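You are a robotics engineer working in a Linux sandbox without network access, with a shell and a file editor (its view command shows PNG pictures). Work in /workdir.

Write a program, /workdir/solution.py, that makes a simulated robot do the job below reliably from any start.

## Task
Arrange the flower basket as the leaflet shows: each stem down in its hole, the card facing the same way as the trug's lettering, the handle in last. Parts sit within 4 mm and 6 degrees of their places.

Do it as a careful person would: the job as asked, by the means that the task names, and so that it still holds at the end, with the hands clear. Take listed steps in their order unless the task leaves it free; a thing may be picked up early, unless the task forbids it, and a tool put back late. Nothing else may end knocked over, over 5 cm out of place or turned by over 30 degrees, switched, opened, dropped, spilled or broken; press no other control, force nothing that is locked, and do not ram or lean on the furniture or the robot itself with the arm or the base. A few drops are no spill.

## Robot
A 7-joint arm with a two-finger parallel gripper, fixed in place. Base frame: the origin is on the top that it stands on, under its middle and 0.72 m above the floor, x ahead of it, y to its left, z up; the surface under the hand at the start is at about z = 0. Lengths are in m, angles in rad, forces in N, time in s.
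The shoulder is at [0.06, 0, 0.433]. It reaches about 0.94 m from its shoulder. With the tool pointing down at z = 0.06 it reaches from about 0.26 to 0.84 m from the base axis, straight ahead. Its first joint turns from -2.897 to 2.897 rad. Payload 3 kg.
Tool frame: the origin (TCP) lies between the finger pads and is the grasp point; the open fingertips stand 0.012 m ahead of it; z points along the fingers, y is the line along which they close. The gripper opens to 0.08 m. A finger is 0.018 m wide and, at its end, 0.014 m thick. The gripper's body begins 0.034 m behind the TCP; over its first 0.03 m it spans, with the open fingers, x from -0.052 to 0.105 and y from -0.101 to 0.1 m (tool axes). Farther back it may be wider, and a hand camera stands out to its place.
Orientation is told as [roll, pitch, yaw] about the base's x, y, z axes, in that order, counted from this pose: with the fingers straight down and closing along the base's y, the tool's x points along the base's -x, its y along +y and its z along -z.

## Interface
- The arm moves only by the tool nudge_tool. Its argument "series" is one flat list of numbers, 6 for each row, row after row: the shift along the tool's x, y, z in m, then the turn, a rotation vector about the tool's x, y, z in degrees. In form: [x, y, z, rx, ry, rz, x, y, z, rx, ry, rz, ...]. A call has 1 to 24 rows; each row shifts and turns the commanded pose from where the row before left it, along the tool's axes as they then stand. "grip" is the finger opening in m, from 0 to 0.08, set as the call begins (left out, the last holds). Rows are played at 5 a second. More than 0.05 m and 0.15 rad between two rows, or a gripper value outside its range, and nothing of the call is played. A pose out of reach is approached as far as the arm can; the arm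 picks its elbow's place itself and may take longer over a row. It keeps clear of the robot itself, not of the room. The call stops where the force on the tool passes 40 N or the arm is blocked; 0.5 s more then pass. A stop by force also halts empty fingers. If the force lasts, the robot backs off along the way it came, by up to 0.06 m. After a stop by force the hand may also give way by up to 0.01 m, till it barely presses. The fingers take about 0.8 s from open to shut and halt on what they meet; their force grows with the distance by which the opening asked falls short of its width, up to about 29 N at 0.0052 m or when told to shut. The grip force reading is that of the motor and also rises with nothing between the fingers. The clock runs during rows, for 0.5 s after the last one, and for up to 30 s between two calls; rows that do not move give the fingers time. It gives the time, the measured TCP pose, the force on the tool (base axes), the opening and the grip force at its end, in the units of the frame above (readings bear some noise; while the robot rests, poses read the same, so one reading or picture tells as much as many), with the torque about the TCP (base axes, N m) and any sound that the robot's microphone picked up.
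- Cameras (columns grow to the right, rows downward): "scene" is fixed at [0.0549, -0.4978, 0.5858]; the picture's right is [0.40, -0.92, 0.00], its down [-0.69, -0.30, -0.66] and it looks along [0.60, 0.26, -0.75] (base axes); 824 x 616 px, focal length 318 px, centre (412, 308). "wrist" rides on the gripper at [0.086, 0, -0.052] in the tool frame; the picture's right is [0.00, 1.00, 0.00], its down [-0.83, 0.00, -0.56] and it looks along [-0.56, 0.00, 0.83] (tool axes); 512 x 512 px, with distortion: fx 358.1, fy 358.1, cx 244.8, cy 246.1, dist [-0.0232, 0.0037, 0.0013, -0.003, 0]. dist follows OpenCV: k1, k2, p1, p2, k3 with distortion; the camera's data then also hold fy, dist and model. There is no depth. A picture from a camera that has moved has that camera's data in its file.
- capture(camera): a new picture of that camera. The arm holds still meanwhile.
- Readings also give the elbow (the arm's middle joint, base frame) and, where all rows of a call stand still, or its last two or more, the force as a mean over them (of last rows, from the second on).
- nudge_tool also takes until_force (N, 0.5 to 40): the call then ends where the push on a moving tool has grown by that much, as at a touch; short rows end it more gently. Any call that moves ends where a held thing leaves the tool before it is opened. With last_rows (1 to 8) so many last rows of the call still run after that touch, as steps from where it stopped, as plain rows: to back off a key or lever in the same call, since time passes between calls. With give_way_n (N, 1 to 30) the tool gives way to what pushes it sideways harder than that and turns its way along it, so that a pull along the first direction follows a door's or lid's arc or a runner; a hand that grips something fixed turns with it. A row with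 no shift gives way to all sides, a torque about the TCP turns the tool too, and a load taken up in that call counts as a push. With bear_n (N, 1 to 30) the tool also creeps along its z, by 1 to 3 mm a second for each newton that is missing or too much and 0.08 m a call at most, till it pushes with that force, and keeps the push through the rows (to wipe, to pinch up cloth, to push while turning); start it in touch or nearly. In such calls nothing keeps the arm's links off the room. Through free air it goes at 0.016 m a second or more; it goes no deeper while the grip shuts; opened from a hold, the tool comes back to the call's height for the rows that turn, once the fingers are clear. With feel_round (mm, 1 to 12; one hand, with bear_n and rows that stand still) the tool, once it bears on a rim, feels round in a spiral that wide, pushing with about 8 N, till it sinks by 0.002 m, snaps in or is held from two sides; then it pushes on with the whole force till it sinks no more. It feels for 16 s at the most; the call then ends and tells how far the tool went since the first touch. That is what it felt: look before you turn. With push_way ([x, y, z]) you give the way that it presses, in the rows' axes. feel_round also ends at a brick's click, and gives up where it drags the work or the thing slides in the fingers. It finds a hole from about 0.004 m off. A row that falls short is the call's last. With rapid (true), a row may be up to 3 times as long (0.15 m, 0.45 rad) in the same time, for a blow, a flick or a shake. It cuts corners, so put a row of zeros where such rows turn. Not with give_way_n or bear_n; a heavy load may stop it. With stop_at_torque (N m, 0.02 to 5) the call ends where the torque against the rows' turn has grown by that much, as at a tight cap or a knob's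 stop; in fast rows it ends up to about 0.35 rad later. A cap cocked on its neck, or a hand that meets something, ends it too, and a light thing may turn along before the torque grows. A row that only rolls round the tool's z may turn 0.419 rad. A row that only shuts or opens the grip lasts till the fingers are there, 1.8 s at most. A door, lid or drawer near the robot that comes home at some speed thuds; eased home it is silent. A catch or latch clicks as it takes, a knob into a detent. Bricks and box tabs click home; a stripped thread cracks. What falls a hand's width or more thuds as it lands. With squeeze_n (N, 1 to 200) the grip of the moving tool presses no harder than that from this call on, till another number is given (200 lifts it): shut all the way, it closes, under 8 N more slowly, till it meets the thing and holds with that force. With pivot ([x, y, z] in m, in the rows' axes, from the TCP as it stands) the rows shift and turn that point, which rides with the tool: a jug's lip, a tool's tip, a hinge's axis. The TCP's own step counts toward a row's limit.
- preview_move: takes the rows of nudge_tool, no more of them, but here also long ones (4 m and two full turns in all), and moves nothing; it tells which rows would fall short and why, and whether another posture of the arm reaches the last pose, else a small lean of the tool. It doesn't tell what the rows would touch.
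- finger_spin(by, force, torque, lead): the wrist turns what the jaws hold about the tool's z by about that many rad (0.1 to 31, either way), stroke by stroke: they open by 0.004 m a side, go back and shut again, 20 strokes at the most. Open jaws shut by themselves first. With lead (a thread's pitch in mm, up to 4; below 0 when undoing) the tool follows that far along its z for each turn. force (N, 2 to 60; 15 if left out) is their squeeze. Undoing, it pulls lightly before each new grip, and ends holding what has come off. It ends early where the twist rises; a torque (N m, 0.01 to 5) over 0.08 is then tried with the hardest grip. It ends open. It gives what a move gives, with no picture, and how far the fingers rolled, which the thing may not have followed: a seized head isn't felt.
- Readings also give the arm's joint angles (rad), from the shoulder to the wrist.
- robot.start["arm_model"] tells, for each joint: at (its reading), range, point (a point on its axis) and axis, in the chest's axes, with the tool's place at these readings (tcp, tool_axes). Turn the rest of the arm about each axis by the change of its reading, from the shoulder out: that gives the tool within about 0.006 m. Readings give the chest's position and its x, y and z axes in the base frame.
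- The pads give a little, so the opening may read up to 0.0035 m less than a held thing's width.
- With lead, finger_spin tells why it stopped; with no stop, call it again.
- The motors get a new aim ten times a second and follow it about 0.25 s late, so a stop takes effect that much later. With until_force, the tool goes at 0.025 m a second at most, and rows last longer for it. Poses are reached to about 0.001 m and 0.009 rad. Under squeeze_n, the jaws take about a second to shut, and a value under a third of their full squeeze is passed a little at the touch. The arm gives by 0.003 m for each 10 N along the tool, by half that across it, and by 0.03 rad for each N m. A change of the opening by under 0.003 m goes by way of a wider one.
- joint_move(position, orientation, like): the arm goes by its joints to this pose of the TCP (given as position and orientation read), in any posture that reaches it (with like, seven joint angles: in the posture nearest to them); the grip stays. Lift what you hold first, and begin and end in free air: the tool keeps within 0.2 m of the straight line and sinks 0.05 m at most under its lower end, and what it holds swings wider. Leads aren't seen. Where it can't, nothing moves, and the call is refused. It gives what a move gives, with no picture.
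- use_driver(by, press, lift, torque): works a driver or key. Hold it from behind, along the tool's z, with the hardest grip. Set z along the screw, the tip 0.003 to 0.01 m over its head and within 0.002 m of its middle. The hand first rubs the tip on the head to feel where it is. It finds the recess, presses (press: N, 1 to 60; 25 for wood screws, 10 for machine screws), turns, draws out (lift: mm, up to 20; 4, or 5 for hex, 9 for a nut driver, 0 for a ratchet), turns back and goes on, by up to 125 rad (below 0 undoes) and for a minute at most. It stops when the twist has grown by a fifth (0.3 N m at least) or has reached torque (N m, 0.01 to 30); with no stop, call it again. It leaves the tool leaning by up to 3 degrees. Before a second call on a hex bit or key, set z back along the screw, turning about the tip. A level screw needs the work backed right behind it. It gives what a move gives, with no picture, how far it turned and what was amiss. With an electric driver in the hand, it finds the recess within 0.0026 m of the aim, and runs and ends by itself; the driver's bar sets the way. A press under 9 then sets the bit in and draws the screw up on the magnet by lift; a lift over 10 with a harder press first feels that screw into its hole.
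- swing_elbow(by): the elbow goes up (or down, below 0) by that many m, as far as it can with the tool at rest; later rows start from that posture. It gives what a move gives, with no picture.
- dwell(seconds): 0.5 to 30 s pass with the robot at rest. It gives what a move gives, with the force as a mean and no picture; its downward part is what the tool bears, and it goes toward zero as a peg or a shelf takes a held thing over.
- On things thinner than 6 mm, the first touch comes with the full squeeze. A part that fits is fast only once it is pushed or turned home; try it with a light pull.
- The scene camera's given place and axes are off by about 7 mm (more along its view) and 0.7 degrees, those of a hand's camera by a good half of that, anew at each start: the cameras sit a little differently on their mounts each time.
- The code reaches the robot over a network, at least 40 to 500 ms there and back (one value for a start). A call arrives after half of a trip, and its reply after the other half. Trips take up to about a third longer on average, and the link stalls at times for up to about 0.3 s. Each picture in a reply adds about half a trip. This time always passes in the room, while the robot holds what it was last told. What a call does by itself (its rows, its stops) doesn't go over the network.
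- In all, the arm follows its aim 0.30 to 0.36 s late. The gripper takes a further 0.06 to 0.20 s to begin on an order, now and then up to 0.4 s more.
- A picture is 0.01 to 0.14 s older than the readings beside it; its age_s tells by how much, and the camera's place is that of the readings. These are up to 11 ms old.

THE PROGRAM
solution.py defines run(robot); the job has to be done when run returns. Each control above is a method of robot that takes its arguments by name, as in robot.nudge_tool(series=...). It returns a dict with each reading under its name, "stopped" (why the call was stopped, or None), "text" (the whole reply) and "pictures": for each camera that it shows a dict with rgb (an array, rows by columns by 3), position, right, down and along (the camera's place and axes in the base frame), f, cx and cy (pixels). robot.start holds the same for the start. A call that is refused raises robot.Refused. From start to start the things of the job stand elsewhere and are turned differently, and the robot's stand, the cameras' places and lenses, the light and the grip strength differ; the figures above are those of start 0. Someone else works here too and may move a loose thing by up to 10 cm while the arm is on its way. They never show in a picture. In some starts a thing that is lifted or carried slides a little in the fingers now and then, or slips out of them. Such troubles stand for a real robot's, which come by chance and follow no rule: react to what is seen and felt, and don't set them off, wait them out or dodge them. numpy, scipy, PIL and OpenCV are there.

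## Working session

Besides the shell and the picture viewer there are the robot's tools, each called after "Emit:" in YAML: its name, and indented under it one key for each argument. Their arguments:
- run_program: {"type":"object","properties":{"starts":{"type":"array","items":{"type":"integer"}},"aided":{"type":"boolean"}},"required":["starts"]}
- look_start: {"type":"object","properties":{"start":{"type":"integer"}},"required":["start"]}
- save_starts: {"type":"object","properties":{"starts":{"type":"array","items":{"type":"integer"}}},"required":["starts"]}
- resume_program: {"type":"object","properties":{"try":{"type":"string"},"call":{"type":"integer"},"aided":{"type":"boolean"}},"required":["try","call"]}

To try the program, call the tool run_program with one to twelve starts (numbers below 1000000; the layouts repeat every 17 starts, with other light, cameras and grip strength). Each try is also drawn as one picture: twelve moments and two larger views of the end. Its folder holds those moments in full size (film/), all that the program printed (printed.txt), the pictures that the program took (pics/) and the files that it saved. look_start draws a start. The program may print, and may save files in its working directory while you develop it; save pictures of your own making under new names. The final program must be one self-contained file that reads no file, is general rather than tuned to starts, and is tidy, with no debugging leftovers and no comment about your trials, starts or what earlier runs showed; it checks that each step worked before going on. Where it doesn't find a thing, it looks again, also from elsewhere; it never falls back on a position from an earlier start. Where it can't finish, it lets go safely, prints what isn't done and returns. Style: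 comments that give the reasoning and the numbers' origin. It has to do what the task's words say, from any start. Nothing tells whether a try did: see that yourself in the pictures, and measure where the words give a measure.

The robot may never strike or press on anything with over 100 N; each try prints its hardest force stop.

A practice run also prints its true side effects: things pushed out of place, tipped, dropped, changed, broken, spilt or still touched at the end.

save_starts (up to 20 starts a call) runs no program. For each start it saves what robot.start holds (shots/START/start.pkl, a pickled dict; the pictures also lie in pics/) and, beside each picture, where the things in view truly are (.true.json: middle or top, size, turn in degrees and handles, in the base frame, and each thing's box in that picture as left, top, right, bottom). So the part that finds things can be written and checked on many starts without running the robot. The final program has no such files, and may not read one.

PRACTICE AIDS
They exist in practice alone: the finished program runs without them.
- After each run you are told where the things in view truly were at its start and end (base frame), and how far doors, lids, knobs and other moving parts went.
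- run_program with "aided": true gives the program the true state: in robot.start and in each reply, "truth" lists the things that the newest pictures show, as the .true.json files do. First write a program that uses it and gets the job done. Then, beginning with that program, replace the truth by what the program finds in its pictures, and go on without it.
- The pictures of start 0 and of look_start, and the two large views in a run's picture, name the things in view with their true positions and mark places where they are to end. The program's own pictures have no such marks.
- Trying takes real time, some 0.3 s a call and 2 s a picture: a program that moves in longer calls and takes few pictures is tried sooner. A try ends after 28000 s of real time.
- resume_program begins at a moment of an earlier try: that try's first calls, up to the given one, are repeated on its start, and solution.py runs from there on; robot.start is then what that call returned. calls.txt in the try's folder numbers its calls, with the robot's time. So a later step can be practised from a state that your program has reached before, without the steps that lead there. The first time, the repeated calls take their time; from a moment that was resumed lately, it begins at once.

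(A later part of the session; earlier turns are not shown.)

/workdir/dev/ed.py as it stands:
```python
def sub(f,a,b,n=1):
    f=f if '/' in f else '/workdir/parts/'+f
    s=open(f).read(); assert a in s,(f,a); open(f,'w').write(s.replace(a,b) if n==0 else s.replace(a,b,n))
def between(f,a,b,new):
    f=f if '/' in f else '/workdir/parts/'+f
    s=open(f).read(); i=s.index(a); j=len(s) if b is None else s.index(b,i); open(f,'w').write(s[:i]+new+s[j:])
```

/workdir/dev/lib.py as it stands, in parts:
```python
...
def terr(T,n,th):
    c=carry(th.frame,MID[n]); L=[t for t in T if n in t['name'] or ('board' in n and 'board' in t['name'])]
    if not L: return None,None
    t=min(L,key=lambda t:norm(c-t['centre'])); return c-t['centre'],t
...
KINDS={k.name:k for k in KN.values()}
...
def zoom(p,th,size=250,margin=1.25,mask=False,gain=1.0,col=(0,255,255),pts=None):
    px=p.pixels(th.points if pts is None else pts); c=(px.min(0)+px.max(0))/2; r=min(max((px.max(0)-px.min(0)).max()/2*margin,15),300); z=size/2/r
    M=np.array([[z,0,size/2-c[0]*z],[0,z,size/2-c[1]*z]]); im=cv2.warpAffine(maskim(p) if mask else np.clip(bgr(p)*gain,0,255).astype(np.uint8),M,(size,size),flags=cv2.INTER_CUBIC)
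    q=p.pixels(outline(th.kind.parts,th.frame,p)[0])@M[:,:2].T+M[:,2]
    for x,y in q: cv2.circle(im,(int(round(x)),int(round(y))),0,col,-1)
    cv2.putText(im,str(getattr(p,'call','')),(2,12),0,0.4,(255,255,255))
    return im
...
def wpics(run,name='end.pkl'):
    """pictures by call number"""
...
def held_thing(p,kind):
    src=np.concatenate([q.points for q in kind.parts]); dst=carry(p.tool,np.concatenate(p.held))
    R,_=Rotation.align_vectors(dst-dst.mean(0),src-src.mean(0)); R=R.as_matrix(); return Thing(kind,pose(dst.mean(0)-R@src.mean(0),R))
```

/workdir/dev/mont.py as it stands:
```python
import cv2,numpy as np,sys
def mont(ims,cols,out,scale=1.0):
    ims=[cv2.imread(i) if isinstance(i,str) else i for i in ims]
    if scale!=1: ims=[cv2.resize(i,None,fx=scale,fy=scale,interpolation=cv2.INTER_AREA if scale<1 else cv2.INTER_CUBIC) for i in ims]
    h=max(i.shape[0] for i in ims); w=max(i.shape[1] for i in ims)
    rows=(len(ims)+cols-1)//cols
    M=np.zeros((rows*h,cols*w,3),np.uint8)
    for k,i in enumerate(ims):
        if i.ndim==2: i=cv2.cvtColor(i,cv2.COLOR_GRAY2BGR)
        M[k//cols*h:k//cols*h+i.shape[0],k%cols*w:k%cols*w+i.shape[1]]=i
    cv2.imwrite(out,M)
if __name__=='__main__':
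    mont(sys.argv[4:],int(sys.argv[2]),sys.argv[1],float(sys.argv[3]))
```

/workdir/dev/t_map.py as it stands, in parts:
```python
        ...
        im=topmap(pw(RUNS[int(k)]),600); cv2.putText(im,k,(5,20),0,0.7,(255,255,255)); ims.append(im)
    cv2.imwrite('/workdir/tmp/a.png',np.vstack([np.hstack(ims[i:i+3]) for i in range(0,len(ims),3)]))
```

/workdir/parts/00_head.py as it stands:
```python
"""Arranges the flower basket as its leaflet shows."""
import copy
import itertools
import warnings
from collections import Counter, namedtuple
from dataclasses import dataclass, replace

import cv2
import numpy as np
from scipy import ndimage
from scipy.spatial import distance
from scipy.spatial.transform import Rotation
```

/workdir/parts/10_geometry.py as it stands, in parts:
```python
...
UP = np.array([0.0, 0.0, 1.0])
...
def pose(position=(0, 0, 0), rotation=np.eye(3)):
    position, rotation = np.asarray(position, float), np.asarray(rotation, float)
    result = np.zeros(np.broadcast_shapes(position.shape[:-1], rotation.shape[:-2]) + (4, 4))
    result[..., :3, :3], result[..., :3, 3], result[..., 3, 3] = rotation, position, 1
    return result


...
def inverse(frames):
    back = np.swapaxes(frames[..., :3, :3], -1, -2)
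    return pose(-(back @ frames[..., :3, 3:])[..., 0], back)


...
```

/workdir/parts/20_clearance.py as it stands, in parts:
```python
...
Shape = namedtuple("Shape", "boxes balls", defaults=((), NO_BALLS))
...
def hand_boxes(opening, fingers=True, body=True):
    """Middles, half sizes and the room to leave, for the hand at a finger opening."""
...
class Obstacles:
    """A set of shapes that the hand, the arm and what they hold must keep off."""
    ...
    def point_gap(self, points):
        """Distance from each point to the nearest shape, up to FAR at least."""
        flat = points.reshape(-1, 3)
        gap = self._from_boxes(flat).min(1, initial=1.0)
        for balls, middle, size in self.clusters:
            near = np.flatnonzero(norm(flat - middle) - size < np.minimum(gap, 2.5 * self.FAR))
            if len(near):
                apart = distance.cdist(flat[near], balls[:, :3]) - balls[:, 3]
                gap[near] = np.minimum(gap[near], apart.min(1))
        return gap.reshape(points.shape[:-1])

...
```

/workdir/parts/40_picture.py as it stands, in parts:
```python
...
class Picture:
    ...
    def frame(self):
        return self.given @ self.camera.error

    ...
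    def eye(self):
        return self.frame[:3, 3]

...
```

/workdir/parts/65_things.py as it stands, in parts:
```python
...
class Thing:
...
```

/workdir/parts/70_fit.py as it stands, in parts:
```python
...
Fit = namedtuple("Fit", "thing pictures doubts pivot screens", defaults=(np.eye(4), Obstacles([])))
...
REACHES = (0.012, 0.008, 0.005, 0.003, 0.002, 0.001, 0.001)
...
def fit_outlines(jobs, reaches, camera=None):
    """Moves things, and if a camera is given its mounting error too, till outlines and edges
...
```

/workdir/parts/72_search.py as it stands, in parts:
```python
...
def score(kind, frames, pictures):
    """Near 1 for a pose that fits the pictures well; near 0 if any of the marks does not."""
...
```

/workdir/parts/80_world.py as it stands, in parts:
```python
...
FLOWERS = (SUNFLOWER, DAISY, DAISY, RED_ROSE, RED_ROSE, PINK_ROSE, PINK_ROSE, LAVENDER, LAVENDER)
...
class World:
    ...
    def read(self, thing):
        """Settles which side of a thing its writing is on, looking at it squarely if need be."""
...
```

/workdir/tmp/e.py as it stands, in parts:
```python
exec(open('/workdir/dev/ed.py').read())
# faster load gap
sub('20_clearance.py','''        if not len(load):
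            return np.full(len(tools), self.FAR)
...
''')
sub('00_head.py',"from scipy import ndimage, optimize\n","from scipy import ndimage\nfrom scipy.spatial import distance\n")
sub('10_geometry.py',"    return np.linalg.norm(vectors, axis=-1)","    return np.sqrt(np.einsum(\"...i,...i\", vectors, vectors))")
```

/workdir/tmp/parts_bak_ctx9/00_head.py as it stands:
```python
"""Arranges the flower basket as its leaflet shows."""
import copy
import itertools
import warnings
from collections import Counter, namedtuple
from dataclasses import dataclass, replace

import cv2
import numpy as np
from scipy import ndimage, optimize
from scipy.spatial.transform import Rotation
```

```bash
cd /workdir; cat dev/lib.py dev/t_dry.py; ls runs | tail -15; ls runs/013_start7 runs/013_start7/* | head -60
```

```text
import glob,pickle,json,sys,os,time
sys.path.insert(0,'/workdir/dev')
from mont import mont
for f in sorted(glob.glob('/workdir/parts/*.py')): exec(compile(open(f).read(),f,'exec'))
np.set_printoptions(suppress=True,linewidth=200,precision=4)
def blank_fingers(picture, tool, width):
    for middle, half, _ in zip(*hand_boxes(width, body=False)): picture.blank(carry(tool, corners(middle - half, middle + half)))
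def start_of(i): return pickle.load(open(f'/workdir/shots/{i}/start.pkl','rb'))
DATA={int(d.split('start')[1].split('/')[0]):d for d in sorted(glob.glob('/workdir/runs/00[89]_start*/data.pkl'))}
def load(i):
    S=pickle.load(open(DATA[i],'rb')); w=Camera(); pics=[]; T=[]
    for s in S:
        s['data']['rgb']=cv2.imdecode(s['data']['rgb'],1)
        if s['cam']=='wrist':
            p=Picture(s['data'],w); p.tool=s['tool']; p.width=s['width']; p.tag=s['tag']; p.joints=s['joints']; blank_fingers(p,p.tool,p.width); pics.append(p)
        for t in s['truth']:
            if not any(t['name']==u['name'] and norm(np.subtract(t['centre'],u['centre']))<0.004 for u in T): T.append(t)
    return pics,T
def tframe(T,name):
    t=[t for t in T if name in t['name']][0]; return flat_pose(*t['centre'][:2],np.radians(t['yaw']),t['foot_top_z'][0])
def bgr(p): return np.ascontiguousarray(p.rgb[...,::-1])
def crop(im,c,r,z=1):
    M=np.array([[z,0,r*z-c[0]*z],[0,z,r*z-c[1]*z]],float); return cv2.warpAffine(im,M,(int(2*r*z),int(2*r*z)),flags=cv2.INTER_CUBIC)
def cload(i):
    pics,T=load(i); pics[0].camera.error=pickle.load(open('/workdir/dev/cal.pkl','rb'))[i]; return pics,T
def rect(p,frame,u,v,xr,yr,res,grid=0.01,gain=1.0):
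    """plane through frame's origin spanned by local axes u,v"""
    X,Y=np.meshgrid(np.arange(xr[0],xr[1],res),np.arange(yr[1],yr[0],-res))
    P=carry(frame,X[...,None]*np.array(u,float)+Y[...,None]*np.array(v,float))
    im=cv2.remap(bgr(p),p.pixels(P).astype(np.float32),None,cv2.INTER_CUBIC)
    im=np.clip(im*gain,0,255).astype(np.uint8)
    if grid:
        for x in np.arange(np.ceil(xr[0]/grid),xr[1]/grid):
            c=int(round((x*grid-xr[0])/res)); cv2.line(im,(c,0),(c,5),(0,255,255))
            if x%2==0: cv2.putText(im,'%d'%round(x*grid*1000),(c-10,15),0,0.3,(0,255,255))
            for y in np.arange(np.ceil(yr[0]/grid),yr[1]/grid):
                r=int(round((yr[1]-y*grid)/res)); im[min(r,im.shape[0]-1),min(c,im.shape[1]-1)]=(0,255,255)
        for y in np.arange(np.ceil(yr[0]/grid),yr[1]/grid):
            r=int(round((yr[1]-y*grid)/res)); cv2.line(im,(0,r),(5,r),(0,255,255))
            if y%2==0: cv2.putText(im,'%d'%round(y*grid*1000),(6,r+3),0,0.3,(0,255,255))
    return im
KN={'trug':TRUG,'brick':BRICK,'flower board':RACK,'handle board':BOARD,'leaflet':LEAFLET,'cane':HANDLE,'card':CARD,'red':RED_ROSE,'pink':PINK_ROSE,'daisy':DAISY,'sunfl':SUNFLOWER,'laven':LAVENDER}
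MID={'trug':(0,0,.025),'brick':(0,0,.029),'flower board':(0,0,.017),'handle board':(0,0,.018),'leaflet':(0,.0965,.133),'cane':(0,0,.101),'card':(0,0,.037),'red':(0,0,.036),'pink':(0,0,.036),'daisy':(0,0,.054),'sunfl':(0,0,.071),'laven':(0,0,.0725)}
def terr(T,n,th):
    c=carry(th.frame,MID[n]); L=[t for t in T if n in t['name'] or ('board' in n and 'board' in t['name'])]
    if not L: return None,None
    t=min(L,key=lambda t:norm(c-t['centre'])); return c-t['centre'],t
PAL={'blue':(255,100,0),'green':(0,200,0),'wood':(40,90,140),'yellow':(0,255,255),'purple':(255,0,160),'pink':(200,150,255),'red':(0,0,255),'pale':(255,255,255)}
def maskim(p):
    im=np.zeros(p.rgb.shape,np.float32)
    for k,c in PAL.items():
        m=p.mask(k)[...,None]/255.; im=im*(1-m)+m*np.array(c)
    return (im*(p.clear[...,None]>0)).astype(np.uint8)
def draw(im,p,th,col=(0,255,255)):
    pts,_,_=outline(th.kind.parts,th.frame,p)
    for x,y in p.pixels(pts):
        if 0<=x<im.shape[1]-1 and 0<=y<im.shape[0]-1: im[int(round(y)),int(round(x))]=col
    return im
KINDS={k.name:k for k in KN.values()}
def rload(d,name='world.pkl'):
    d=d if '/' in d else '/workdir/runs/'+d
    W=pickle.load(open(d+'/'+name,'rb')); cam=Camera(); cam.error=W['error']; cam.balance=W['balance']; pics=[]
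    files=sorted(glob.glob(d+'/pics/*_wrist.png'),key=lambda f:int(os.path.basename(f).split('_')[0]))
    for m,f in zip(W['pics'],files[1:]):
        j=json.load(open(f[:-3]+'json')); j['rgb']=cv2.imread(f)[...,::-1]
        p=Picture(j,cam); p.__dict__.update(m); blank_fingers(p,p.tool,p.width); pics.append(p)
    W['things']=[Thing(KINDS[n],f) for n,f in W['things']]
    return pics,W
def zoom(p,th,size=250,margin=1.25,mask=False,gain=1.0,col=(0,255,255),pts=None):
    px=p.pixels(th.points if pts is None else pts); c=(px.min(0)+px.max(0))/2; r=min(max((px.max(0)-px.min(0)).max()/2*margin,15),300); z=size/2/r
    M=np.array([[z,0,size/2-c[0]*z],[0,z,size/2-c[1]*z]]); im=cv2.warpAffine(maskim(p) if mask else np.clip(bgr(p)*gain,0,255).astype(np.uint8),M,(size,size),flags=cv2.INTER_CUBIC)
    q=p.pixels(outline(th.kind.parts,th.frame,p)[0])@M[:,:2].T+M[:,2]
    for x,y in q: cv2.circle(im,(int(round(x)),int(round(y))),0,col,-1)
    cv2.putText(im,str(getattr(p,'call','')),(2,12),0,0.4,(255,255,255))
    return im
class FakeEyes: pass
def rworld(run,name='world.pkl'):
    pics,W=rload(run,name); st=start_of(int(run.split('start')[1])%17)
    class R: start=st
    arm=Arm(R); arm.joints=W['joints']; arm.tool=arm.aim=arm.chain.forward(arm.joints[None])[0]
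    e=FakeEyes(); e.pictures=pics; w=World(arm,e); w.things=W['things']; w.walls=Shape(*W['walls']); w.truth=W['truth']; w.unseen=0.08
    return w
def wpics(run,name='end.pkl'):
    """pictures by call number"""
    d='/workdir/runs/'+run; W=pickle.load(open(d+'/'+name,'rb')); cam=Camera(); cam.error=W['error']; cam.balance=W['balance']; out={}
    files=sorted(glob.glob(d+'/pics/*_wrist.png'),key=lambda f:int(os.path.basename(f).split('_')[0]))[1:]
    js=[json.load(open(f[:-3]+'json')) for f in files]; i=0
    for m in W['pics']:
        eye=carry(m['tool'],(0.086,0,-0.052))
        while i<len(files) and norm(eye-js[i]['position'])>0.004: i+=1
        if i==len(files): break
        j=dict(js[i]); j['rgb']=cv2.imread(files[i])[...,::-1]; i+=1
        p=Picture(j,cam); p.__dict__.update(m); blank_fingers(p,p.tool,p.width); out[m['call']]=p
    W['things']=[Thing(KINDS[n],f) for n,f in W['things']]
    return out,W
def held_thing(p,kind):
    src=np.concatenate([q.points for q in kind.parts]); dst=carry(p.tool,np.concatenate(p.held))
    R,_=Rotation.align_vectors(dst-dst.mean(0),src-src.mean(0)); R=R.as_matrix(); return Thing(kind,pose(dst.mean(0)-R@src.mean(0),R))
# kinematic dry run: no pictures, no contacts
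exec(open('/workdir/dev/t_map.py').read())
import traceback
exec(open('/workdir/dev/x_run.py').read().split('def _key')[0])
class Fake:
    class Refused(Exception): pass
    def __init__(s,k):
        s.start=start_of(k); s.chain=Chain(s.start); s.q=np.array(s.start['joint angles']); s.w=0.08; s.t=0; s.calls=0; s.pics=0
        a=Arm(s); s.T=a.tool; s.q=s.chain.solve(s.q[None],s.T[None],10)[0][0]; d=s.start['pictures']['wrist']; s.d=d
        s.mount=inverse(s.T)@pose(d['position'],np.column_stack([d['right'],d['down'],d['along']])); s.expect=0.01
    def out(s,stopped=None):
        s.calls+=1
        return {'position':s.T[:3,3],'orientation':Rotation.from_matrix(s.T[:3,:3]@TOOL_DOWN).as_euler('xyz'),'joint angles':s.q,'grip_width':s.w,'wrist_force':[0,0,0],'stopped':stopped}
    def nudge_tool(s,series,grip=None,**k):
        R=np.reshape(series,(-1,6)); assert 1<=len(R)<=24 and norm(R[:,:3]).max()<=0.05 and np.radians(norm(R[:,3:])).max()<=0.15
        if grip is not None: s.w=grip if grip>0 else s.expect
        s.t+=0.8
        for r in R:
            T=s.T@pose(r[:3],spin(np.radians(r[3:]))); q,ok=s.chain.solve(s.q[None],T[None],8); s.t+=max(0.2,norm(r[:3])/0.025*('until_force' in k))
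            if not ok[0]: print('   SHORT',T[:3,3]); return s.out('short')
            s.T,s.q=T,q[0]
        return s.out()
    def joint_move(s,position,orientation,like):
        s.T=pose(position,Rotation.from_euler('xyz',orientation).as_matrix()@TOOL_DOWN); s.t+=1.5+np.abs(s.q-like).max()*1.3; s.q=np.array(like); return s.out()
    def capture(s,camera):
        F=s.T@s.mount; s.pics+=1; s.t+=0.3
        return {'pictures':{'wrist':dict(s.d,position=F[:3,3],right=F[:3,0],down=F[:3,1],along=F[:3,2])}}
V='-v' in sys.argv
def note(*w):
    if V or w[0] in('LAY ANEW','PLAN','MISHAP'): print('  [%.0f|%.0f]'%(R.t,time.process_time()-T0),*[('<%s %s>'%(x.kind.name,x.anchor.round(3)) if isinstance(x,Thing) else '%.3g'%x if isinstance(x,float) else x) for x in w],flush=True)
World.stays=lambda s,t,p:True
World.confirm=lambda s,t:bool(s.near_views(t))
Hand.gauge=lambda s,*p:s.eyes.snap()
_pick=Hand.pick
def pick(s,thing,hold,move): R.expect=hold.width*0.8; return _pick(s,thing,hold,move)
Hand.pick=pick
if __name__=='__main__' and 't_dry' in sys.argv[0]:
  for k in [a for a in sys.argv[1:] if a[0]!='-']:
    w=pw(RUNS[int(k)]); R=Fake(int(k)); T0=time.process_time(); job=Job(R); job.world.things=w.things; job.world.walls=w.walls; job.world.unseen=0.08
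    print('LAYOUT',k)
    try: job.build()
    except Exception: traceback.print_exc()
    print('END',k,'undone',len(job.basket.undone()),'t %.0f cpu %.0f calls %d pics %d'%(R.t,time.process_time()-T0,R.calls,R.pics),flush=True)
011_start9
012_start0
012_start4
013_start0
013_start1
013_start10
013_start11
013_start2
013_start3
013_start4
013_start5
013_start6
013_start7
013_start8
013_start9
runs/013_start7/calls.txt
runs/013_start7/end.pkl
runs/013_start7/film.png
runs/013_start7/log.txt
runs/013_start7/printed.txt
runs/013_start7/solution.py

runs/013_start7:
calls.txt
end.pkl
film
film.png
log.txt
pics
printed.txt
solution.py

runs/013_start7/film:
00_0s.png
01_21s.png
02_39s.png
03_67s.png
04_87s.png
05_106s.png
06_136s.png
07_173s.png
08_206s.png
09_257s.png
10_305s.png
11_350s.png

runs/013_start7/pics:
000_scene.json
000_scene.png
000_wrist.json
000_wrist.png
005_wrist.json
005_wrist.png
013_wrist.json
013_wrist.png
019_wrist.json
019_wrist.png
021_wrist.json
021_wrist.png
037_wrist.json
037_wrist.png
039_wrist.json
039_wrist.png
045_wrist.json
045_wrist.png
053_wrist.json
053_wrist.png
057_wrist.json
057_wrist.png
059_wrist.json
059_wrist.png
074_wrist.json
074_wrist.png
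077_wrist.json
077_wrist.png
```

```bash
cd /workdir; export OMP_NUM_THREADS=1
python3 - <<'E'
exec(open('/workdir/dev/ed.py').read())
sub('00_head.py','from scipy.spatial import distance\n','from scipy.spatial.distance import cdist\n')
sub('20_clearance.py','distance.cdist(','cdist(')
E
cat > dev/t_gauge.py <<'E'
exec(open('/workdir/dev/lib.py').read())
import re
def cases():
    out=[]
    for k in range(12):
        run='013_start%d'%k; P,W=wpics(run); log=open('/workdir/runs/%s/log.txt'%run).read()
        for m in re.finditer(r'\[(\d+)\|\d+\|\d+\] gauge <([a-z ]+?) \[',log):
            c,n=int(m[1]),m[2]
            if c in P and P[c].held:
                hw=[float(x[2]) for x in re.finditer(r'\[(\d+)\|\d+\|\d+\] gripped \S+ (\S+)',log) if int(x[1])<c][-1]
                out.append((k,c,KINDS[n],P[c],hw))
    return out
if 't_gauge' in sys.argv[0]:
    C=cases(); print(len(C))
    for k,c,kind,p,hw in C:
        th=held_thing(p,kind); key={'red rose':'red','pink rose':'pink','sunflower':'sunfl','lavender':'laven','handle':'cane'}.get(kind.name,kind.name)
        e,t=terr(p.truth,key,th)
        print(k,c,kind.name,'w %.1f/%.1f'%(1000*p.width,1000*hw),'err tool',np.round(1000*e@p.tool[:3,:3],1) if t else None,'tilt %.1f'%np.degrees(np.arccos(th.frame[2,2])),t and t.get('tilt'), t and t['yaw'], t and t.get('size'))
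E
python3 dev/t_gauge.py
```

```text
61
0 10 brick w 53.3/54.0 err tool [-0.7 -0.2  0.1] tilt 0.3 0 -72.0 [0.2, 0.054, 0.058]
0 14 brick w 53.3/54.0 err tool [-0.5 -1.3 -0.3] tilt 0.2 1 5.0 [0.2, 0.054, 0.058]
0 40 pink rose w 13.9/30.0 err tool [1.1 0.2 0.3] tilt 75.9 77 -169.0 [0.03, 0.03, 0.072]
0 44 pink rose w 13.9/30.0 err tool [ 0.4  0.2 -0.3] tilt 0.1 1 76.0 [0.03, 0.03, 0.072]
0 70 daisy w 6.9/13.0 err tool [ 1.7  4.8 -8.3] tilt 79.2 72 -28.0 [0.041, 0.041, 0.108]
0 73 daisy w 6.5/13.0 err tool [  0.9   4.  -10.5] tilt 79.1 71 -33.0 [0.041, 0.041, 0.108]
0 89 daisy w 18.4/40.0 err tool [-1.7  0.6 -1.8] tilt 78.9 79 -35.0 [0.041, 0.041, 0.108]
0 91 daisy w 18.4/40.0 err tool [-2.1  0.7 -2.2] tilt 0.2 1 163.0 [0.041, 0.041, 0.108]
0 105 daisy w 18.3/40.0 err tool [-1.6  0.4 -2.1] tilt 0.1 1 164.0 [0.041, 0.041, 0.108]
1 11 brick w 54.0/54.0 err tool [ 0.1  0.5 -0.3] tilt 0.1 0 107.0 [0.2, 0.054, 0.058]
1 13 brick w 54.0/54.0 err tool [-0.6 -0.1  0.1] tilt 0.1 0 -51.0 [0.2, 0.054, 0.058]
1 39 lavender w 9.0/14.0 err tool [ 0.6 -0.6  0.4] tilt 0.6 1 -44.0 [0.018, 0.018, 0.145]
2 10 brick w 53.3/54.0 err tool [ 0.3 -0.7  0.6] tilt 0.2 0 -94.0 [0.2, 0.054, 0.058]
2 26 brick w 53.6/54.0 err tool [ 1.1 -0.1  0.4] tilt 0.2 0 -95.0 [0.2, 0.054, 0.058]
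2 46 brick w 53.3/54.0 err tool [ 0.6  0.1 -0.1] tilt 0.0 0 -84.0 [0.2, 0.054, 0.058]
2 47 brick w 53.3/54.0 err tool [0.4 0.2 0. ] tilt 0.3 0 -84.0 [0.2, 0.054, 0.058]
2 75 daisy w 6.0/13.0 err tool [-3.8 -4.5 -8.5] tilt 79.2 74 164.0 [0.041, 0.041, 0.108]
2 77 daisy w 6.0/13.0 err tool [-4.3 -4.3 -9.5] tilt 79.2 70 164.0 [0.041, 0.041, 0.108]
2 93 daisy w 17.4/40.0 err tool [-0.3  0.6 -2.4] tilt 79.2 79 175.0 [0.041, 0.041, 0.108]
2 96 daisy w 17.4/40.0 err tool [ 0.   1.  -1.9] tilt 0.2 1 -90.0 [0.041, 0.041, 0.108]
4 10 brick w 53.7/54.0 err tool [-0.1 -0.1  0.3] tilt 0.0 0 -29.0 [0.2, 0.054, 0.058]
4 14 brick w 53.7/54.0 err tool [-0.7  0.2 -0.2] tilt 0.2 0 -54.0 [0.2, 0.054, 0.058]
4 41 pink rose w 12.9/30.0 err tool [  8.5 -17.5  -0.5] tilt 76.0 84 37.0 [0.03, 0.03, 0.072]
5 11 brick w 53.4/54.0 err tool [0.9 0.3 0.1] tilt 0.0 0 -71.0 [0.2, 0.054, 0.058]
6 9 brick w 53.2/54.0 err tool [-1.  -0.4  0.4] tilt 0.1 0 54.0 [0.2, 0.054, 0.058]
6 11 brick w 53.2/54.0 err tool [-0.5 -0.6  0.1] tilt 0.3 1 41.0 [0.2, 0.054, 0.058]
7 10 brick w 53.8/54.0 err tool [-1.  -0.4 -0. ] tilt 0.1 0 65.0 [0.2, 0.054, 0.058]
7 14 brick w 53.8/54.0 err tool [-0.6  0.9  0.2] tilt 0.0 1 -102.0 [0.2, 0.054, 0.058]
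7 40 daisy w 1.6/4.0 err tool [-0.1  0.2  0. ] tilt 79.1 79 -51.0 [0.041, 0.041, 0.108]
7 43 daisy w 1.6/4.0 err tool [ 0.3 -0.5 -0.1] tilt 0.1 1 43.0 [0.041, 0.041, 0.108]
7 69 pink rose w 13.9/18.0 err tool [12.4  8.3 14.3] tilt 88.6 86 -43.0 [0.03, 0.03, 0.072]
7 73 pink rose w 13.6/18.0 err tool [12.9  8.7 14.5] tilt 76.0 74 107.0 [0.03, 0.03, 0.072]
9 12 brick w 53.7/54.0 err tool [-0.2  0.   0.3] tilt 0.2 0 33.0 [0.2, 0.054, 0.058]
9 18 brick w 53.7/54.0 err tool [-0.9 -0.2  0.5] tilt 0.1 0 48.0 [0.2, 0.054, 0.058]
9 39 red rose w 13.1/30.0 err tool [-0.7 -0.5  0.5] tilt 90.1 90 178.0 [0.03, 0.03, 0.072]
9 43 red rose w 13.3/30.0 err tool [-0.8  0.4  1.1] tilt 0.1 0 -113.0 [0.03, 0.03, 0.072]
9 100 red rose w 13.1/30.0 err tool [2.2 3.3 5.7] tilt 15.6 4 -115.0 [0.03, 0.03, 0.072]
9 102 red rose w 13.2/30.0 err tool [2.1 3.  5.1] tilt 0.2 13 -97.0 [0.03, 0.03, 0.072]
9 153 brick w 53.7/54.0 err tool [ 0.3 -0.3 -0.1] tilt 17.4 18 -22.0 [0.2, 0.054, 0.058]
9 155 brick w 53.7/54.0 err tool [ 0.9  0.2 -0.1] tilt 0.2 1 -132.0 [0.2, 0.054, 0.058]
10 10 brick w 53.3/54.0 err tool [-0.3 -0.3 -0.4] tilt 0.3 0 -12.0 [0.2, 0.054, 0.058]
10 12 brick w 53.3/54.0 err tool [ 0.4 -0.   0.1] tilt 0.4 0 77.0 [0.2, 0.054, 0.058]
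10 33 lavender w 8.4/14.0 err tool [ 0.5  0.1 -0.2] tilt 0.6 1 1.0 [0.018, 0.018, 0.145]
10 35 lavender w 8.4/14.0 err tool [-0.5  0.  -0.4] tilt 0.1 1 -40.0 [0.018, 0.018, 0.145]
10 57 daisy w 18.3/40.0 err tool [-0.9 -0.2 -0.4] tilt 79.2 79 119.0 [0.041, 0.041, 0.108]
10 61 daisy w 18.3/40.0 err tool [-1.4 -0.1 -0.1] tilt 0.1 1 -85.0 [0.041, 0.041, 0.108]
10 186 daisy w 6.1/13.0 err tool [ 1.2  4.9 -9.6] tilt 83.8 75 -92.0 [0.041, 0.041, 0.108]
10 191 daisy w 6.1/13.0 err tool [ 3.   4.6 -9.5] tilt 79.2 70 78.0 [0.041, 0.041, 0.108]
11 11 brick w 53.6/54.0 err tool [0.9 0.6 0. ] tilt 0.2 0 -144.0 [0.2, 0.054, 0.058]
11 14 brick w 53.6/54.0 err tool [ 0.1 -0.2  0.6] tilt 0.1 0 -133.0 [0.2, 0.054, 0.058]
11 40 handle w 14.0/14.0 err tool [ 1.4 -0.4 -0.8] tilt 0.2 0 -117.0 [0.239, 0.014, 0.202]
11 44 handle w 14.0/14.0 err tool [ 1.1  0.1 -1.2] tilt 0.1 0 47.0 [0.239, 0.014, 0.202]
11 70 red rose w 14.2/30.0 err tool [ 0.3  0.  -0.2] tilt 90.2 90 -59.0 [0.03, 0.03, 0.072]
11 76 red rose w 14.2/30.0 err tool [1.  1.1 0.5] tilt 0.2 0 30.0 [0.03, 0.03, 0.072]
11 121 sunflower w 5.6/13.0 err tool [-0.8 -4.5 -9.1] tilt 79.0 72 143.0 [0.055, 0.055, 0.142]
11 124 sunflower w 5.6/13.0 err tool [-0.2 -4.  -9.2] tilt 79.0 72 115.0 [0.055, 0.055, 0.142]
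11 158 sunflower w 25.6/54.0 err tool [-0.7 -0.3 -1.4] tilt 79.0 79 117.0 [0.055, 0.055, 0.142]
11 161 sunflower w 25.6/54.0 err tool [-0.8  0.8 -1.8] tilt 0.1 0 -150.0 [0.055, 0.055, 0.142]
11 219 sunflower w 25.6/54.0 err tool [ 4.4  0.1 -4.5] tilt 0.2 5 -150.0 [0.055, 0.055, 0.142]
11 276 sunflower w 25.6/54.0 err tool [ 5.8  0.5 -4.9] tilt 0.1 7 -150.0 [0.055, 0.055, 0.142]
11 379 sunflower w 25.3/54.0 err tool [11.3  0.7 -8. ] tilt 78.7 67 114.0 [0.055, 0.055, 0.142]
```

```bash
cd /workdir; export OMP_NUM_THREADS=1
cat > dev/t_gauge2.py <<'E'
exec(open('/workdir/dev/t_gauge.py').read())
def squeezed(kind, point, way, share):
    flatten = np.eye(3) - (1 - share) * np.outer(way, way)
    def pressed(points): return point + (points - point) @ flatten
    return replace(kind, parts=[part._replace(points=pressed(part.points), spacing=part.spacing/(2 if i==0 else 1)) for i,part in enumerate(kind.parts)],
                   marks=[(colour, pressed(inner), outer) for colour, inner, outer in kind.marks])
C=[c for c in cases() if c[2] in FLOWERS]; ims=[]
for k,c,kind,p,hw in C:
    p.clear[:]=255
    th=held_thing(p,kind); key={'red rose':'red','pink rose':'pink','sunflower':'sunfl','lavender':'laven'}.get(kind.name,kind.name)
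    grasp=inverse(th.frame)@p.tool
    point=np.mean(kind.drum[:2])*UP if hw>0.005 else grasp[2,3]*UP
    pivot=pose(point,grasp[:3,:3])
    middles, halves, _ = hand_boxes(p.width, body=False)
    fingers = Obstacles([Shape(list(zip(p.tool @ pose(middles), halves)))])
    s=''
    for share,reaches,doubts in ((1,REACHES[2:],(0.001, 0.0005, 0.001, 0.03, 0.03, 0.03)),(0.55,REACHES[2:],(0.001, 0.0005, 0.001, 0.03, 0.03, 0.03)),(0.55,REACHES,(0.002, 0.0005, 0.002, 0.03, 0.05, 0.03))):
        t=Thing(squeezed(kind,point,grasp[:3,1],share),th.frame)
        m,=fit_outlines([Fit(t,[p],doubts,pivot,fingers)],reaches)
        e,tr=terr(p.truth,key,t)
        s+=' | %.2f %.2f %s %4.1f'%(m.found,score(t.kind,t.frame,[p]),np.round(1000*e@p.tool[:3,:3],1),np.degrees(np.arccos(t.frame[2,2]))-tr['tilt'])
    print(k,c,kind.name[:5],'%.0f'%(1000*hw),s)
    ims.append(zoom(p,t,size=260,gain=1.3))
cv2.imwrite('/workdir/tmp/a.png',np.vstack([np.hstack((ims+[0*ims[0]]*6)[i:i+6]) for i in range(0,len(ims),6)]))
E
python3 dev/t_gauge2.py
```

```text
61
0 10 brick w 53.3/54.0 err tool [-0.7 -0.2  0.1] tilt 0.3 0 -72.0 [0.2, 0.054, 0.058]
0 14 brick w 53.3/54.0 err tool [-0.5 -1.3 -0.3] tilt 0.2 1 5.0 [0.2, 0.054, 0.058]
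0 40 pink rose w 13.9/30.0 err tool [1.1 0.2 0.3] tilt 75.9 77 -169.0 [0.03, 0.03, 0.072]
0 44 pink rose w 13.9/30.0 err tool [ 0.4  0.2 -0.3] tilt 0.1 1 76.0 [0.03, 0.03, 0.072]
0 70 daisy w 6.9/13.0 err tool [ 1.7  4.8 -8.3] tilt 79.2 72 -28.0 [0.041, 0.041, 0.108]
0 73 daisy w 6.5/13.0 err tool [  0.9   4.  -10.5] tilt 79.1 71 -33.0 [0.041, 0.041, 0.108]
0 89 daisy w 18.4/40.0 err tool [-1.7  0.6 -1.8] tilt 78.9 79 -35.0 [0.041, 0.041, 0.108]
0 91 daisy w 18.4/40.0 err tool [-2.1  0.7 -2.2] tilt 0.2 1 163.0 [0.041, 0.041, 0.108]
0 105 daisy w 18.3/40.0 err tool [-1.6  0.4 -2.1] tilt 0.1 1 164.0 [0.041, 0.041, 0.108]
1 11 brick w 54.0/54.0 err tool [ 0.1  0.5 -0.3] tilt 0.1 0 107.0 [0.2, 0.054, 0.058]
1 13 brick w 54.0/54.0 err tool [-0.6 -0.1  0.1] tilt 0.1 0 -51.0 [0.2, 0.054, 0.058]
1 39 lavender w 9.0/14.0 err tool [ 0.6 -0.6  0.4] tilt 0.6 1 -44.0 [0.018, 0.018, 0.145]
2 10 brick w 53.3/54.0 err tool [ 0.3 -0.7  0.6] tilt 0.2 0 -94.0 [0.2, 0.054, 0.058]
2 26 brick w 53.6/54.0 err tool [ 1.1 -0.1  0.4] tilt 0.2 0 -95.0 [0.2, 0.054, 0.058]
2 46 brick w 53.3/54.0 err tool [ 0.6  0.1 -0.1] tilt 0.0 0 -84.0 [0.2, 0.054, 0.058]
2 47 brick w 53.3/54.0 err tool [0.4 0.2 0. ] tilt 0.3 0 -84.0 [0.2, 0.054, 0.058]
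2 75 daisy w 6.0/13.0 err tool [-3.8 -4.5 -8.5] tilt 79.2 74 164.0 [0.041, 0.041, 0.108]
2 77 daisy w 6.0/13.0 err tool [-4.3 -4.3 -9.5] tilt 79.2 70 164.0 [0.041, 0.041, 0.108]
2 93 daisy w 17.4/40.0 err tool [-0.3  0.6 -2.4] tilt 79.2 79 175.0 [0.041, 0.041, 0.108]
2 96 daisy w 17.4/40.0 err tool [ 0.   1.  -1.9] tilt 0.2 1 -90.0 [0.041, 0.041, 0.108]
4 10 brick w 53.7/54.0 err tool [-0.1 -0.1  0.3] tilt 0.0 0 -29.0 [0.2, 0.054, 0.058]
4 14 brick w 53.7/54.0 err tool [-0.7  0.2 -0.2] tilt 0.2 0 -54.0 [0.2, 0.054, 0.058]
4 41 pink rose w 12.9/30.0 err tool [  8.5 -17.5  -0.5] tilt 76.0 84 37.0 [0.03, 0.03, 0.072]
5 11 brick w 53.4/54.0 err tool [0.9 0.3 0.1] tilt 0.0 0 -71.0 [0.2, 0.054, 0.058]
6 9 brick w 53.2/54.0 err tool [-1.  -0.4  0.4] tilt 0.1 0 54.0 [0.2, 0.054, 0.058]
6 11 brick w 53.2/54.0 err tool [-0.5 -0.6  0.1] tilt 0.3 1 41.0 [0.2, 0.054, 0.058]
7 10 brick w 53.8/54.0 err tool [-1.  -0.4 -0. ] tilt 0.1 0 65.0 [0.2, 0.054, 0.058]
7 14 brick w 53.8/54.0 err tool [-0.6  0.9  0.2] tilt 0.0 1 -102.0 [0.2, 0.054, 0.058]
7 40 daisy w 1.6/4.0 err tool [-0.1  0.2  0. ] tilt 79.1 79 -51.0 [0.041, 0.041, 0.108]
7 43 daisy w 1.6/4.0 err tool [ 0.3 -0.5 -0.1] tilt 0.1 1 43.0 [0.041, 0.041, 0.108]
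7 69 pink rose w 13.9/18.0 err tool [12.4  8.3 14.3] tilt 88.6 86 -43.0 [0.03, 0.03, 0.072]
7 73 pink rose w 13.6/18.0 err tool [12.9  8.7 14.5] tilt 76.0 74 107.0 [0.03, 0.03, 0.072]
9 12 brick w 53.7/54.0 err tool [-0.2  0.   0.3] tilt 0.2 0 33.0 [0.2, 0.054, 0.058]
9 18 brick w 53.7/54.0 err tool [-0.9 -0.2  0.5] tilt 0.1 0 48.0 [0.2, 0.054, 0.058]
9 39 red rose w 13.1/30.0 err tool [-0.7 -0.5  0.5] tilt 90.1 90 178.0 [0.03, 0.03, 0.072]
9 43 red rose w 13.3/30.0 err tool [-0.8  0.4  1.1] tilt 0.1 0 -113.0 [0.03, 0.03, 0.072]
9 100 red rose w 13.1/30.0 err tool [2.2 3.3 5.7] tilt 15.6 4 -115.0 [0.03, 0.03, 0.072]
9 102 red rose w 13.2/30.0 err tool [2.1 3.  5.1] tilt 0.2 13 -97.0 [0.03, 0.03, 0.072]
9 153 brick w 53.7/54.0 err tool [ 0.3 -0.3 -0.1] tilt 17.4 18 -22.0 [0.2, 0.054, 0.058]
9 155 brick w 53.7/54.0 err tool [ 0.9  0.2 -0.1] tilt 0.2 1 -132.0 [0.2, 0.054, 0.058]
10 10 brick w 53.3/54.0 err tool [-0.3 -0.3 -0.4] tilt 0.3 0 -12.0 [0.2, 0.054, 0.058]
10 12 brick w 53.3/54.0 err tool [ 0.4 -0.   0.1] tilt 0.4 0 77.0 [0.2, 0.054, 0.058]
10 33 lavender w 8.4/14.0 err tool [ 0.5  0.1 -0.2] tilt 0.6 1 1.0 [0.018, 0.018, 0.145]
10 35 lavender w 8.4/14.0 err tool [-0.5  0.  -0.4] tilt 0.1 1 -40.0 [0.018, 0.018, 0.145]
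10 57 daisy w 18.3/40.0 err tool [-0.9 -0.2 -0.4] tilt 79.2 79 119.0 [0.041, 0.041, 0.108]
10 61 daisy w 18.3/40.0 err tool [-1.4 -0.1 -0.1] tilt 0.1 1 -85.0 [0.041, 0.041, 0.108]
10 186 daisy w 6.1/13.0 err tool [ 1.2  4.9 -9.6] tilt 83.8 75 -92.0 [0.041, 0.041, 0.108]
10 191 daisy w 6.1/13.0 err tool [ 3.   4.6 -9.5] tilt 79.2 70 78.0 [0.041, 0.041, 0.108]
11 11 brick w 53.6/54.0 err tool [0.9 0.6 0. ] tilt 0.2 0 -144.0 [0.2, 0.054, 0.058]
11 14 brick w 53.6/54.0 err tool [ 0.1 -0.2  0.6] tilt 0.1 0 -133.0 [0.2, 0.054, 0.058]
11 40 handle w 14.0/14.0 err tool [ 1.4 -0.4 -0.8] tilt 0.2 0 -117.0 [0.239, 0.014, 0.202]
11 44 handle w 14.0/14.0 err tool [ 1.1  0.1 -1.2] tilt 0.1 0 47.0 [0.239, 0.014, 0.202]
11 70 red rose w 14.2/30.0 err tool [ 0.3  0.  -0.2] tilt 90.2 90 -59.0 [0.03, 0.03, 0.072]
11 76 red rose w 14.2/30.0 err tool [1.  1.1 0.5] tilt 0.2 0 30.0 [0.03, 0.03, 0.072]
11 121 sunflower w 5.6/13.0 err tool [-0.8 -4.5 -9.1] tilt 79.0 72 143.0 [0.055, 0.055, 0.142]
11 124 sunflower w 5.6/13.0 err tool [-0.2 -4.  -9.2] tilt 79.0 72 115.0 [0.055, 0.055, 0.142]
11 158 sunflower w 25.6/54.0 err tool [-0.7 -0.3 -1.4] tilt 79.0 79 117.0 [0.055, 0.055, 0.142]
11 161 sunflower w 25.6/54.0 err tool [-0.8  0.8 -1.8] tilt 0.1 0 -150.0 [0.055, 0.055, 0.142]
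11 219 sunflower w 25.6/54.0 err tool [ 4.4  0.1 -4.5] tilt 0.2 5 -150.0 [0.055, 0.055, 0.142]
11 276 sunflower w 25.6/54.0 err tool [ 5.8  0.5 -4.9] tilt 0.1 7 -150.0 [0.055, 0.055, 0.142]
11 379 sunflower w 25.3/54.0 err tool [11.3  0.7 -8. ] tilt 78.7 67 114.0 [0.055, 0.055, 0.142]
0 40 pink  30  | 0.43 0.55 [1.  0.4 0.4] -1.1 | 0.91 0.74 [ 0.8 -0.5  0.6] -1.6 | 0.89 0.73 [ 0.6 -0.5  1.3] -2.3
0 44 pink  30  | 0.42 0.36 [ 0.3  0.3 -0.3] -0.8 | 0.88 0.76 [-0.  -0.5 -0.3] -0.6 | 0.88 0.76 [-0.1 -0.5  0. ] -0.2
0 70 daisy 13  | 0.31 0.26 [ 0.5  4.8 -9.7]  7.5 | 0.38 0.29 [ 0.5  4.8 -9.6]  7.2 | 0.40 0.29 [ 0.1  4.8 -9.2]  6.9
0 73 daisy 13  | 0.08 0.11 [  0.8   4.  -10.5]  8.1 | 0.04 0.17 [  0.9   4.  -10.5]  8.1 | 0.17 0.38 [ 6.7  3.5 -4.6]  6.8
0 89 daisy 40  | 0.42 0.11 [-1.8  1.5 -1.7] -0.2 | 0.87 0.40 [-1.6  0.5 -1.6]  0.0 | 0.88 0.48 [-1.   0.5 -0.6]  0.0
0 91 daisy 40  | 0.40 0.09 [-2.2  0.5 -2.2] -0.6 | 0.83 0.66 [-2.3 -0.3 -1.9] -0.5 | 0.83 0.67 [-1.5 -0.3 -1. ] -0.5
0 105 daisy 40  | 0.41 0.09 [-1.7  0.4 -2.1] -0.7 | 0.84 0.65 [-1.7 -0.4 -1.8] -0.4 | 0.83 0.66 [-1.3 -0.4 -0.9] -0.3
1 39 laven 14  | 0.43 0.45 [0.8 0.2 0.4] -0.0 | 0.92 0.71 [ 0.6 -0.5  0.4] -0.3 | 0.92 0.71 [ 0.5 -0.5  0.5] -0.3
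2 75 daisy 13  | 0.03 0.02 [-3.9 -4.5 -8.5]  5.1 | 0.07 0.06 [-3.8 -4.4 -8.5]  5.2 | 0.15 0.15 [ 3.4 -2.4  0.6]  4.0
2 77 daisy 13  | 0.04 0.04 [-4.4 -4.3 -9.5]  9.2 | 0.09 0.10 [-4.2 -4.2 -9.6]  9.3 | 0.12 0.18 [ 2.8 -2.3 -0.6]  7.0
2 93 daisy 40  | 0.41 0.09 [-0.   0.8 -2.4]  0.3 | 0.86 0.48 [-0.5 -0.2 -1.8] -0.2 | 0.87 0.59 [-0.9 -0.2 -0.9] -0.4
2 96 daisy 40  | 0.36 0.23 [ 0.2  0.8 -1.4] -0.6 | 0.74 0.59 [-0.4 -0.4 -1.5]  0.0 | 0.73 0.60 [-1.4 -0.3 -0.2]  0.7
4 41 pink  30  | 0.02 0.08 [  8.5 -17.5  -0.5] -8.0 | 0.06 0.11 [  8.5 -17.5  -0.5] -8.0 | 0.05 0.12 [  8.5 -17.5  -0.4] -8.0
7 40 daisy 4  | 0.50 0.10 [0.1 0.2 0.1]  0.1 | 0.99 0.12 [ 0.3  1.  -0.5]  1.1 | 1.00 0.12 [ 0.7  1.  -1.9]  2.7
7 43 daisy 4  | 0.49 0.41 [ 0.6 -0.5 -0. ] -0.9 | 0.94 0.35 [0.5 0.3 0.1] -0.9 | 0.95 0.35 [0.5 0.3 0.2] -0.8
7 69 pink  18  | 0.03 0.05 [12.4  8.3 14.3]  2.6 | 0.24 0.10 [12.4  8.3 14.3]  2.6 | 0.26 0.10 [12.3  8.4 14.1]  2.6
7 73 pink  18  | 0.04 0.05 [12.9  8.7 14.5]  2.0 | 0.23 0.10 [12.9  8.7 14.5]  2.0 | 0.25 0.10 [12.8  8.8 14.3]  2.0
9 39 red r 30  | 0.45 0.47 [-0.2  0.   0.7]  0.2 | 0.85 0.76 [-0.4 -0.8  1. ] -0.2 | 0.82 0.76 [-0.6 -0.8  1.7] -0.9
9 43 red r 30  | 0.43 0.08 [-0.3  0.8  1.3]  0.1 | 0.83 0.76 [-0.8  0.   1.6]  0.5 | 0.80 0.76 [-1.   0.   2.6]  1.2
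9 100 red r 30  | 0.10 0.28 [2.2 3.3 5.8] 11.6 | 0.40 0.34 [2.  3.4 5.5] 11.5 | 0.39 0.27 [1.7 3.2 5.1] 11.3
9 102 red r 30  | 0.00 0.11 [2.1 3.  5.1] -12.8 | 0.30 0.13 [2. 3. 5.] -12.8 | 0.32 0.13 [1.7 2.8 4.7] -12.8
10 33 laven 14  | 0.34 0.52 [ 0.3  0.7 -0.1] -0.0 | 0.59 0.69 [ 0.5  0.3 -0.2] -0.6 | 0.64 0.68 [-0.4  0.3 -0.3] -0.4
10 35 laven 14  | 0.42 0.26 [-0.5  0.7 -0.3] -0.6 | 0.81 0.72 [-1.1  0.2 -0.4] -0.3 | 0.82 0.72 [-1.9  0.1 -0.4]  0.3
10 57 daisy 40  | 0.41 0.23 [-0.7 -0.9 -0.4]  0.4 | 0.82 0.66 [-0.2 -0.  -0.6]  0.9 | 0.84 0.72 [ 0.1 -0.  -0.4]  1.0
10 61 daisy 40  | 0.40 0.33 [-1.2  0.2 -0.2] -0.6 | 0.84 0.57 [-1.6  1.   0.2] -0.6 | 0.86 0.54 [-0.9  1.   0.4] -0.5
10 186 daisy 13  | 0.02 0.02 [ 1.2  4.9 -9.5]  8.8 | 0.15 0.16 [ 1.3  4.8 -9.6]  8.9 | 0.18 0.25 [ 6.8  3.9 -3.5]  7.1
10 191 daisy 13  | 0.04 0.06 [ 3.   4.6 -9.5]  9.2 | 0.12 0.15 [ 3.   4.7 -9.4]  9.1 | 0.21 0.31 [ 8.   4.  -3.7]  7.6
11 70 red r 30  | 0.48 0.53 [0.7 0.5 0.1]  0.2 | 0.97 0.75 [ 0.2 -0.3  0.1] -0.1 | 0.97 0.74 [ 0.2 -0.3  0.4] -0.5
11 76 red r 30  | 0.44 0.22 [1.1 1.9 0.5]  0.1 | 0.93 0.73 [0.2 0.9 0.8]  0.7 | 0.88 0.73 [-0.4  0.9  2.2]  1.9
11 121 sunfl 13  | 0.16 0.12 [ -2.7  -4.6 -10.6]  7.3 | 0.13 0.24 [ -1.6  -4.5 -10.3]  7.5 | 0.15 0.37 [ -3.4  -4.4 -12.4]  7.6
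11 124 sunfl 13  | 0.12 0.07 [-0.4 -4.1 -8.9]  6.7 | 0.08 0.09 [ 0.3 -4.1 -9.4]  7.2 | 0.24 0.39 [10.  -2.9  0.7]  0.4
11 158 sunfl 54  | 0.41 0.10 [-0.6  0.5 -1.3]  0.0 | 0.92 0.48 [-0.3 -0.5 -1. ]  0.1 | 0.95 0.48 [-0.3 -0.5 -0.3]  0.1
11 161 sunfl 54  | 0.26 0.08 [-0.6  0.6 -1.9]  0.5 | 0.45 0.42 [-1.  -0.3 -1.3]  0.7 | 0.48 0.43 [-0.6 -0.3 -0.3]  0.8
11 219 sunfl 54  | 0.25 0.10 [ 4.5  0.4 -4.3] -4.8 | 0.39 0.45 [ 4.3 -0.8 -4.1] -4.1 | 0.46 0.41 [ 2.  -0.7 -2.1] -2.3
11 276 sunfl 54  | 0.23 0.09 [ 5.9  0.6 -4.8] -7.0 | 0.37 0.43 [ 5.8 -0.5 -4.5] -6.4 | 0.39 0.43 [ 4.9 -0.5 -3.5] -5.8
11 379 sunfl 54  | 0.32 0.12 [11.4  1.  -7.9] 11.7 | 0.59 0.48 [10.8  0.2 -7.3] 11.1 | 0.65 0.52 [10.5  0.2 -6. ] 10.4
```

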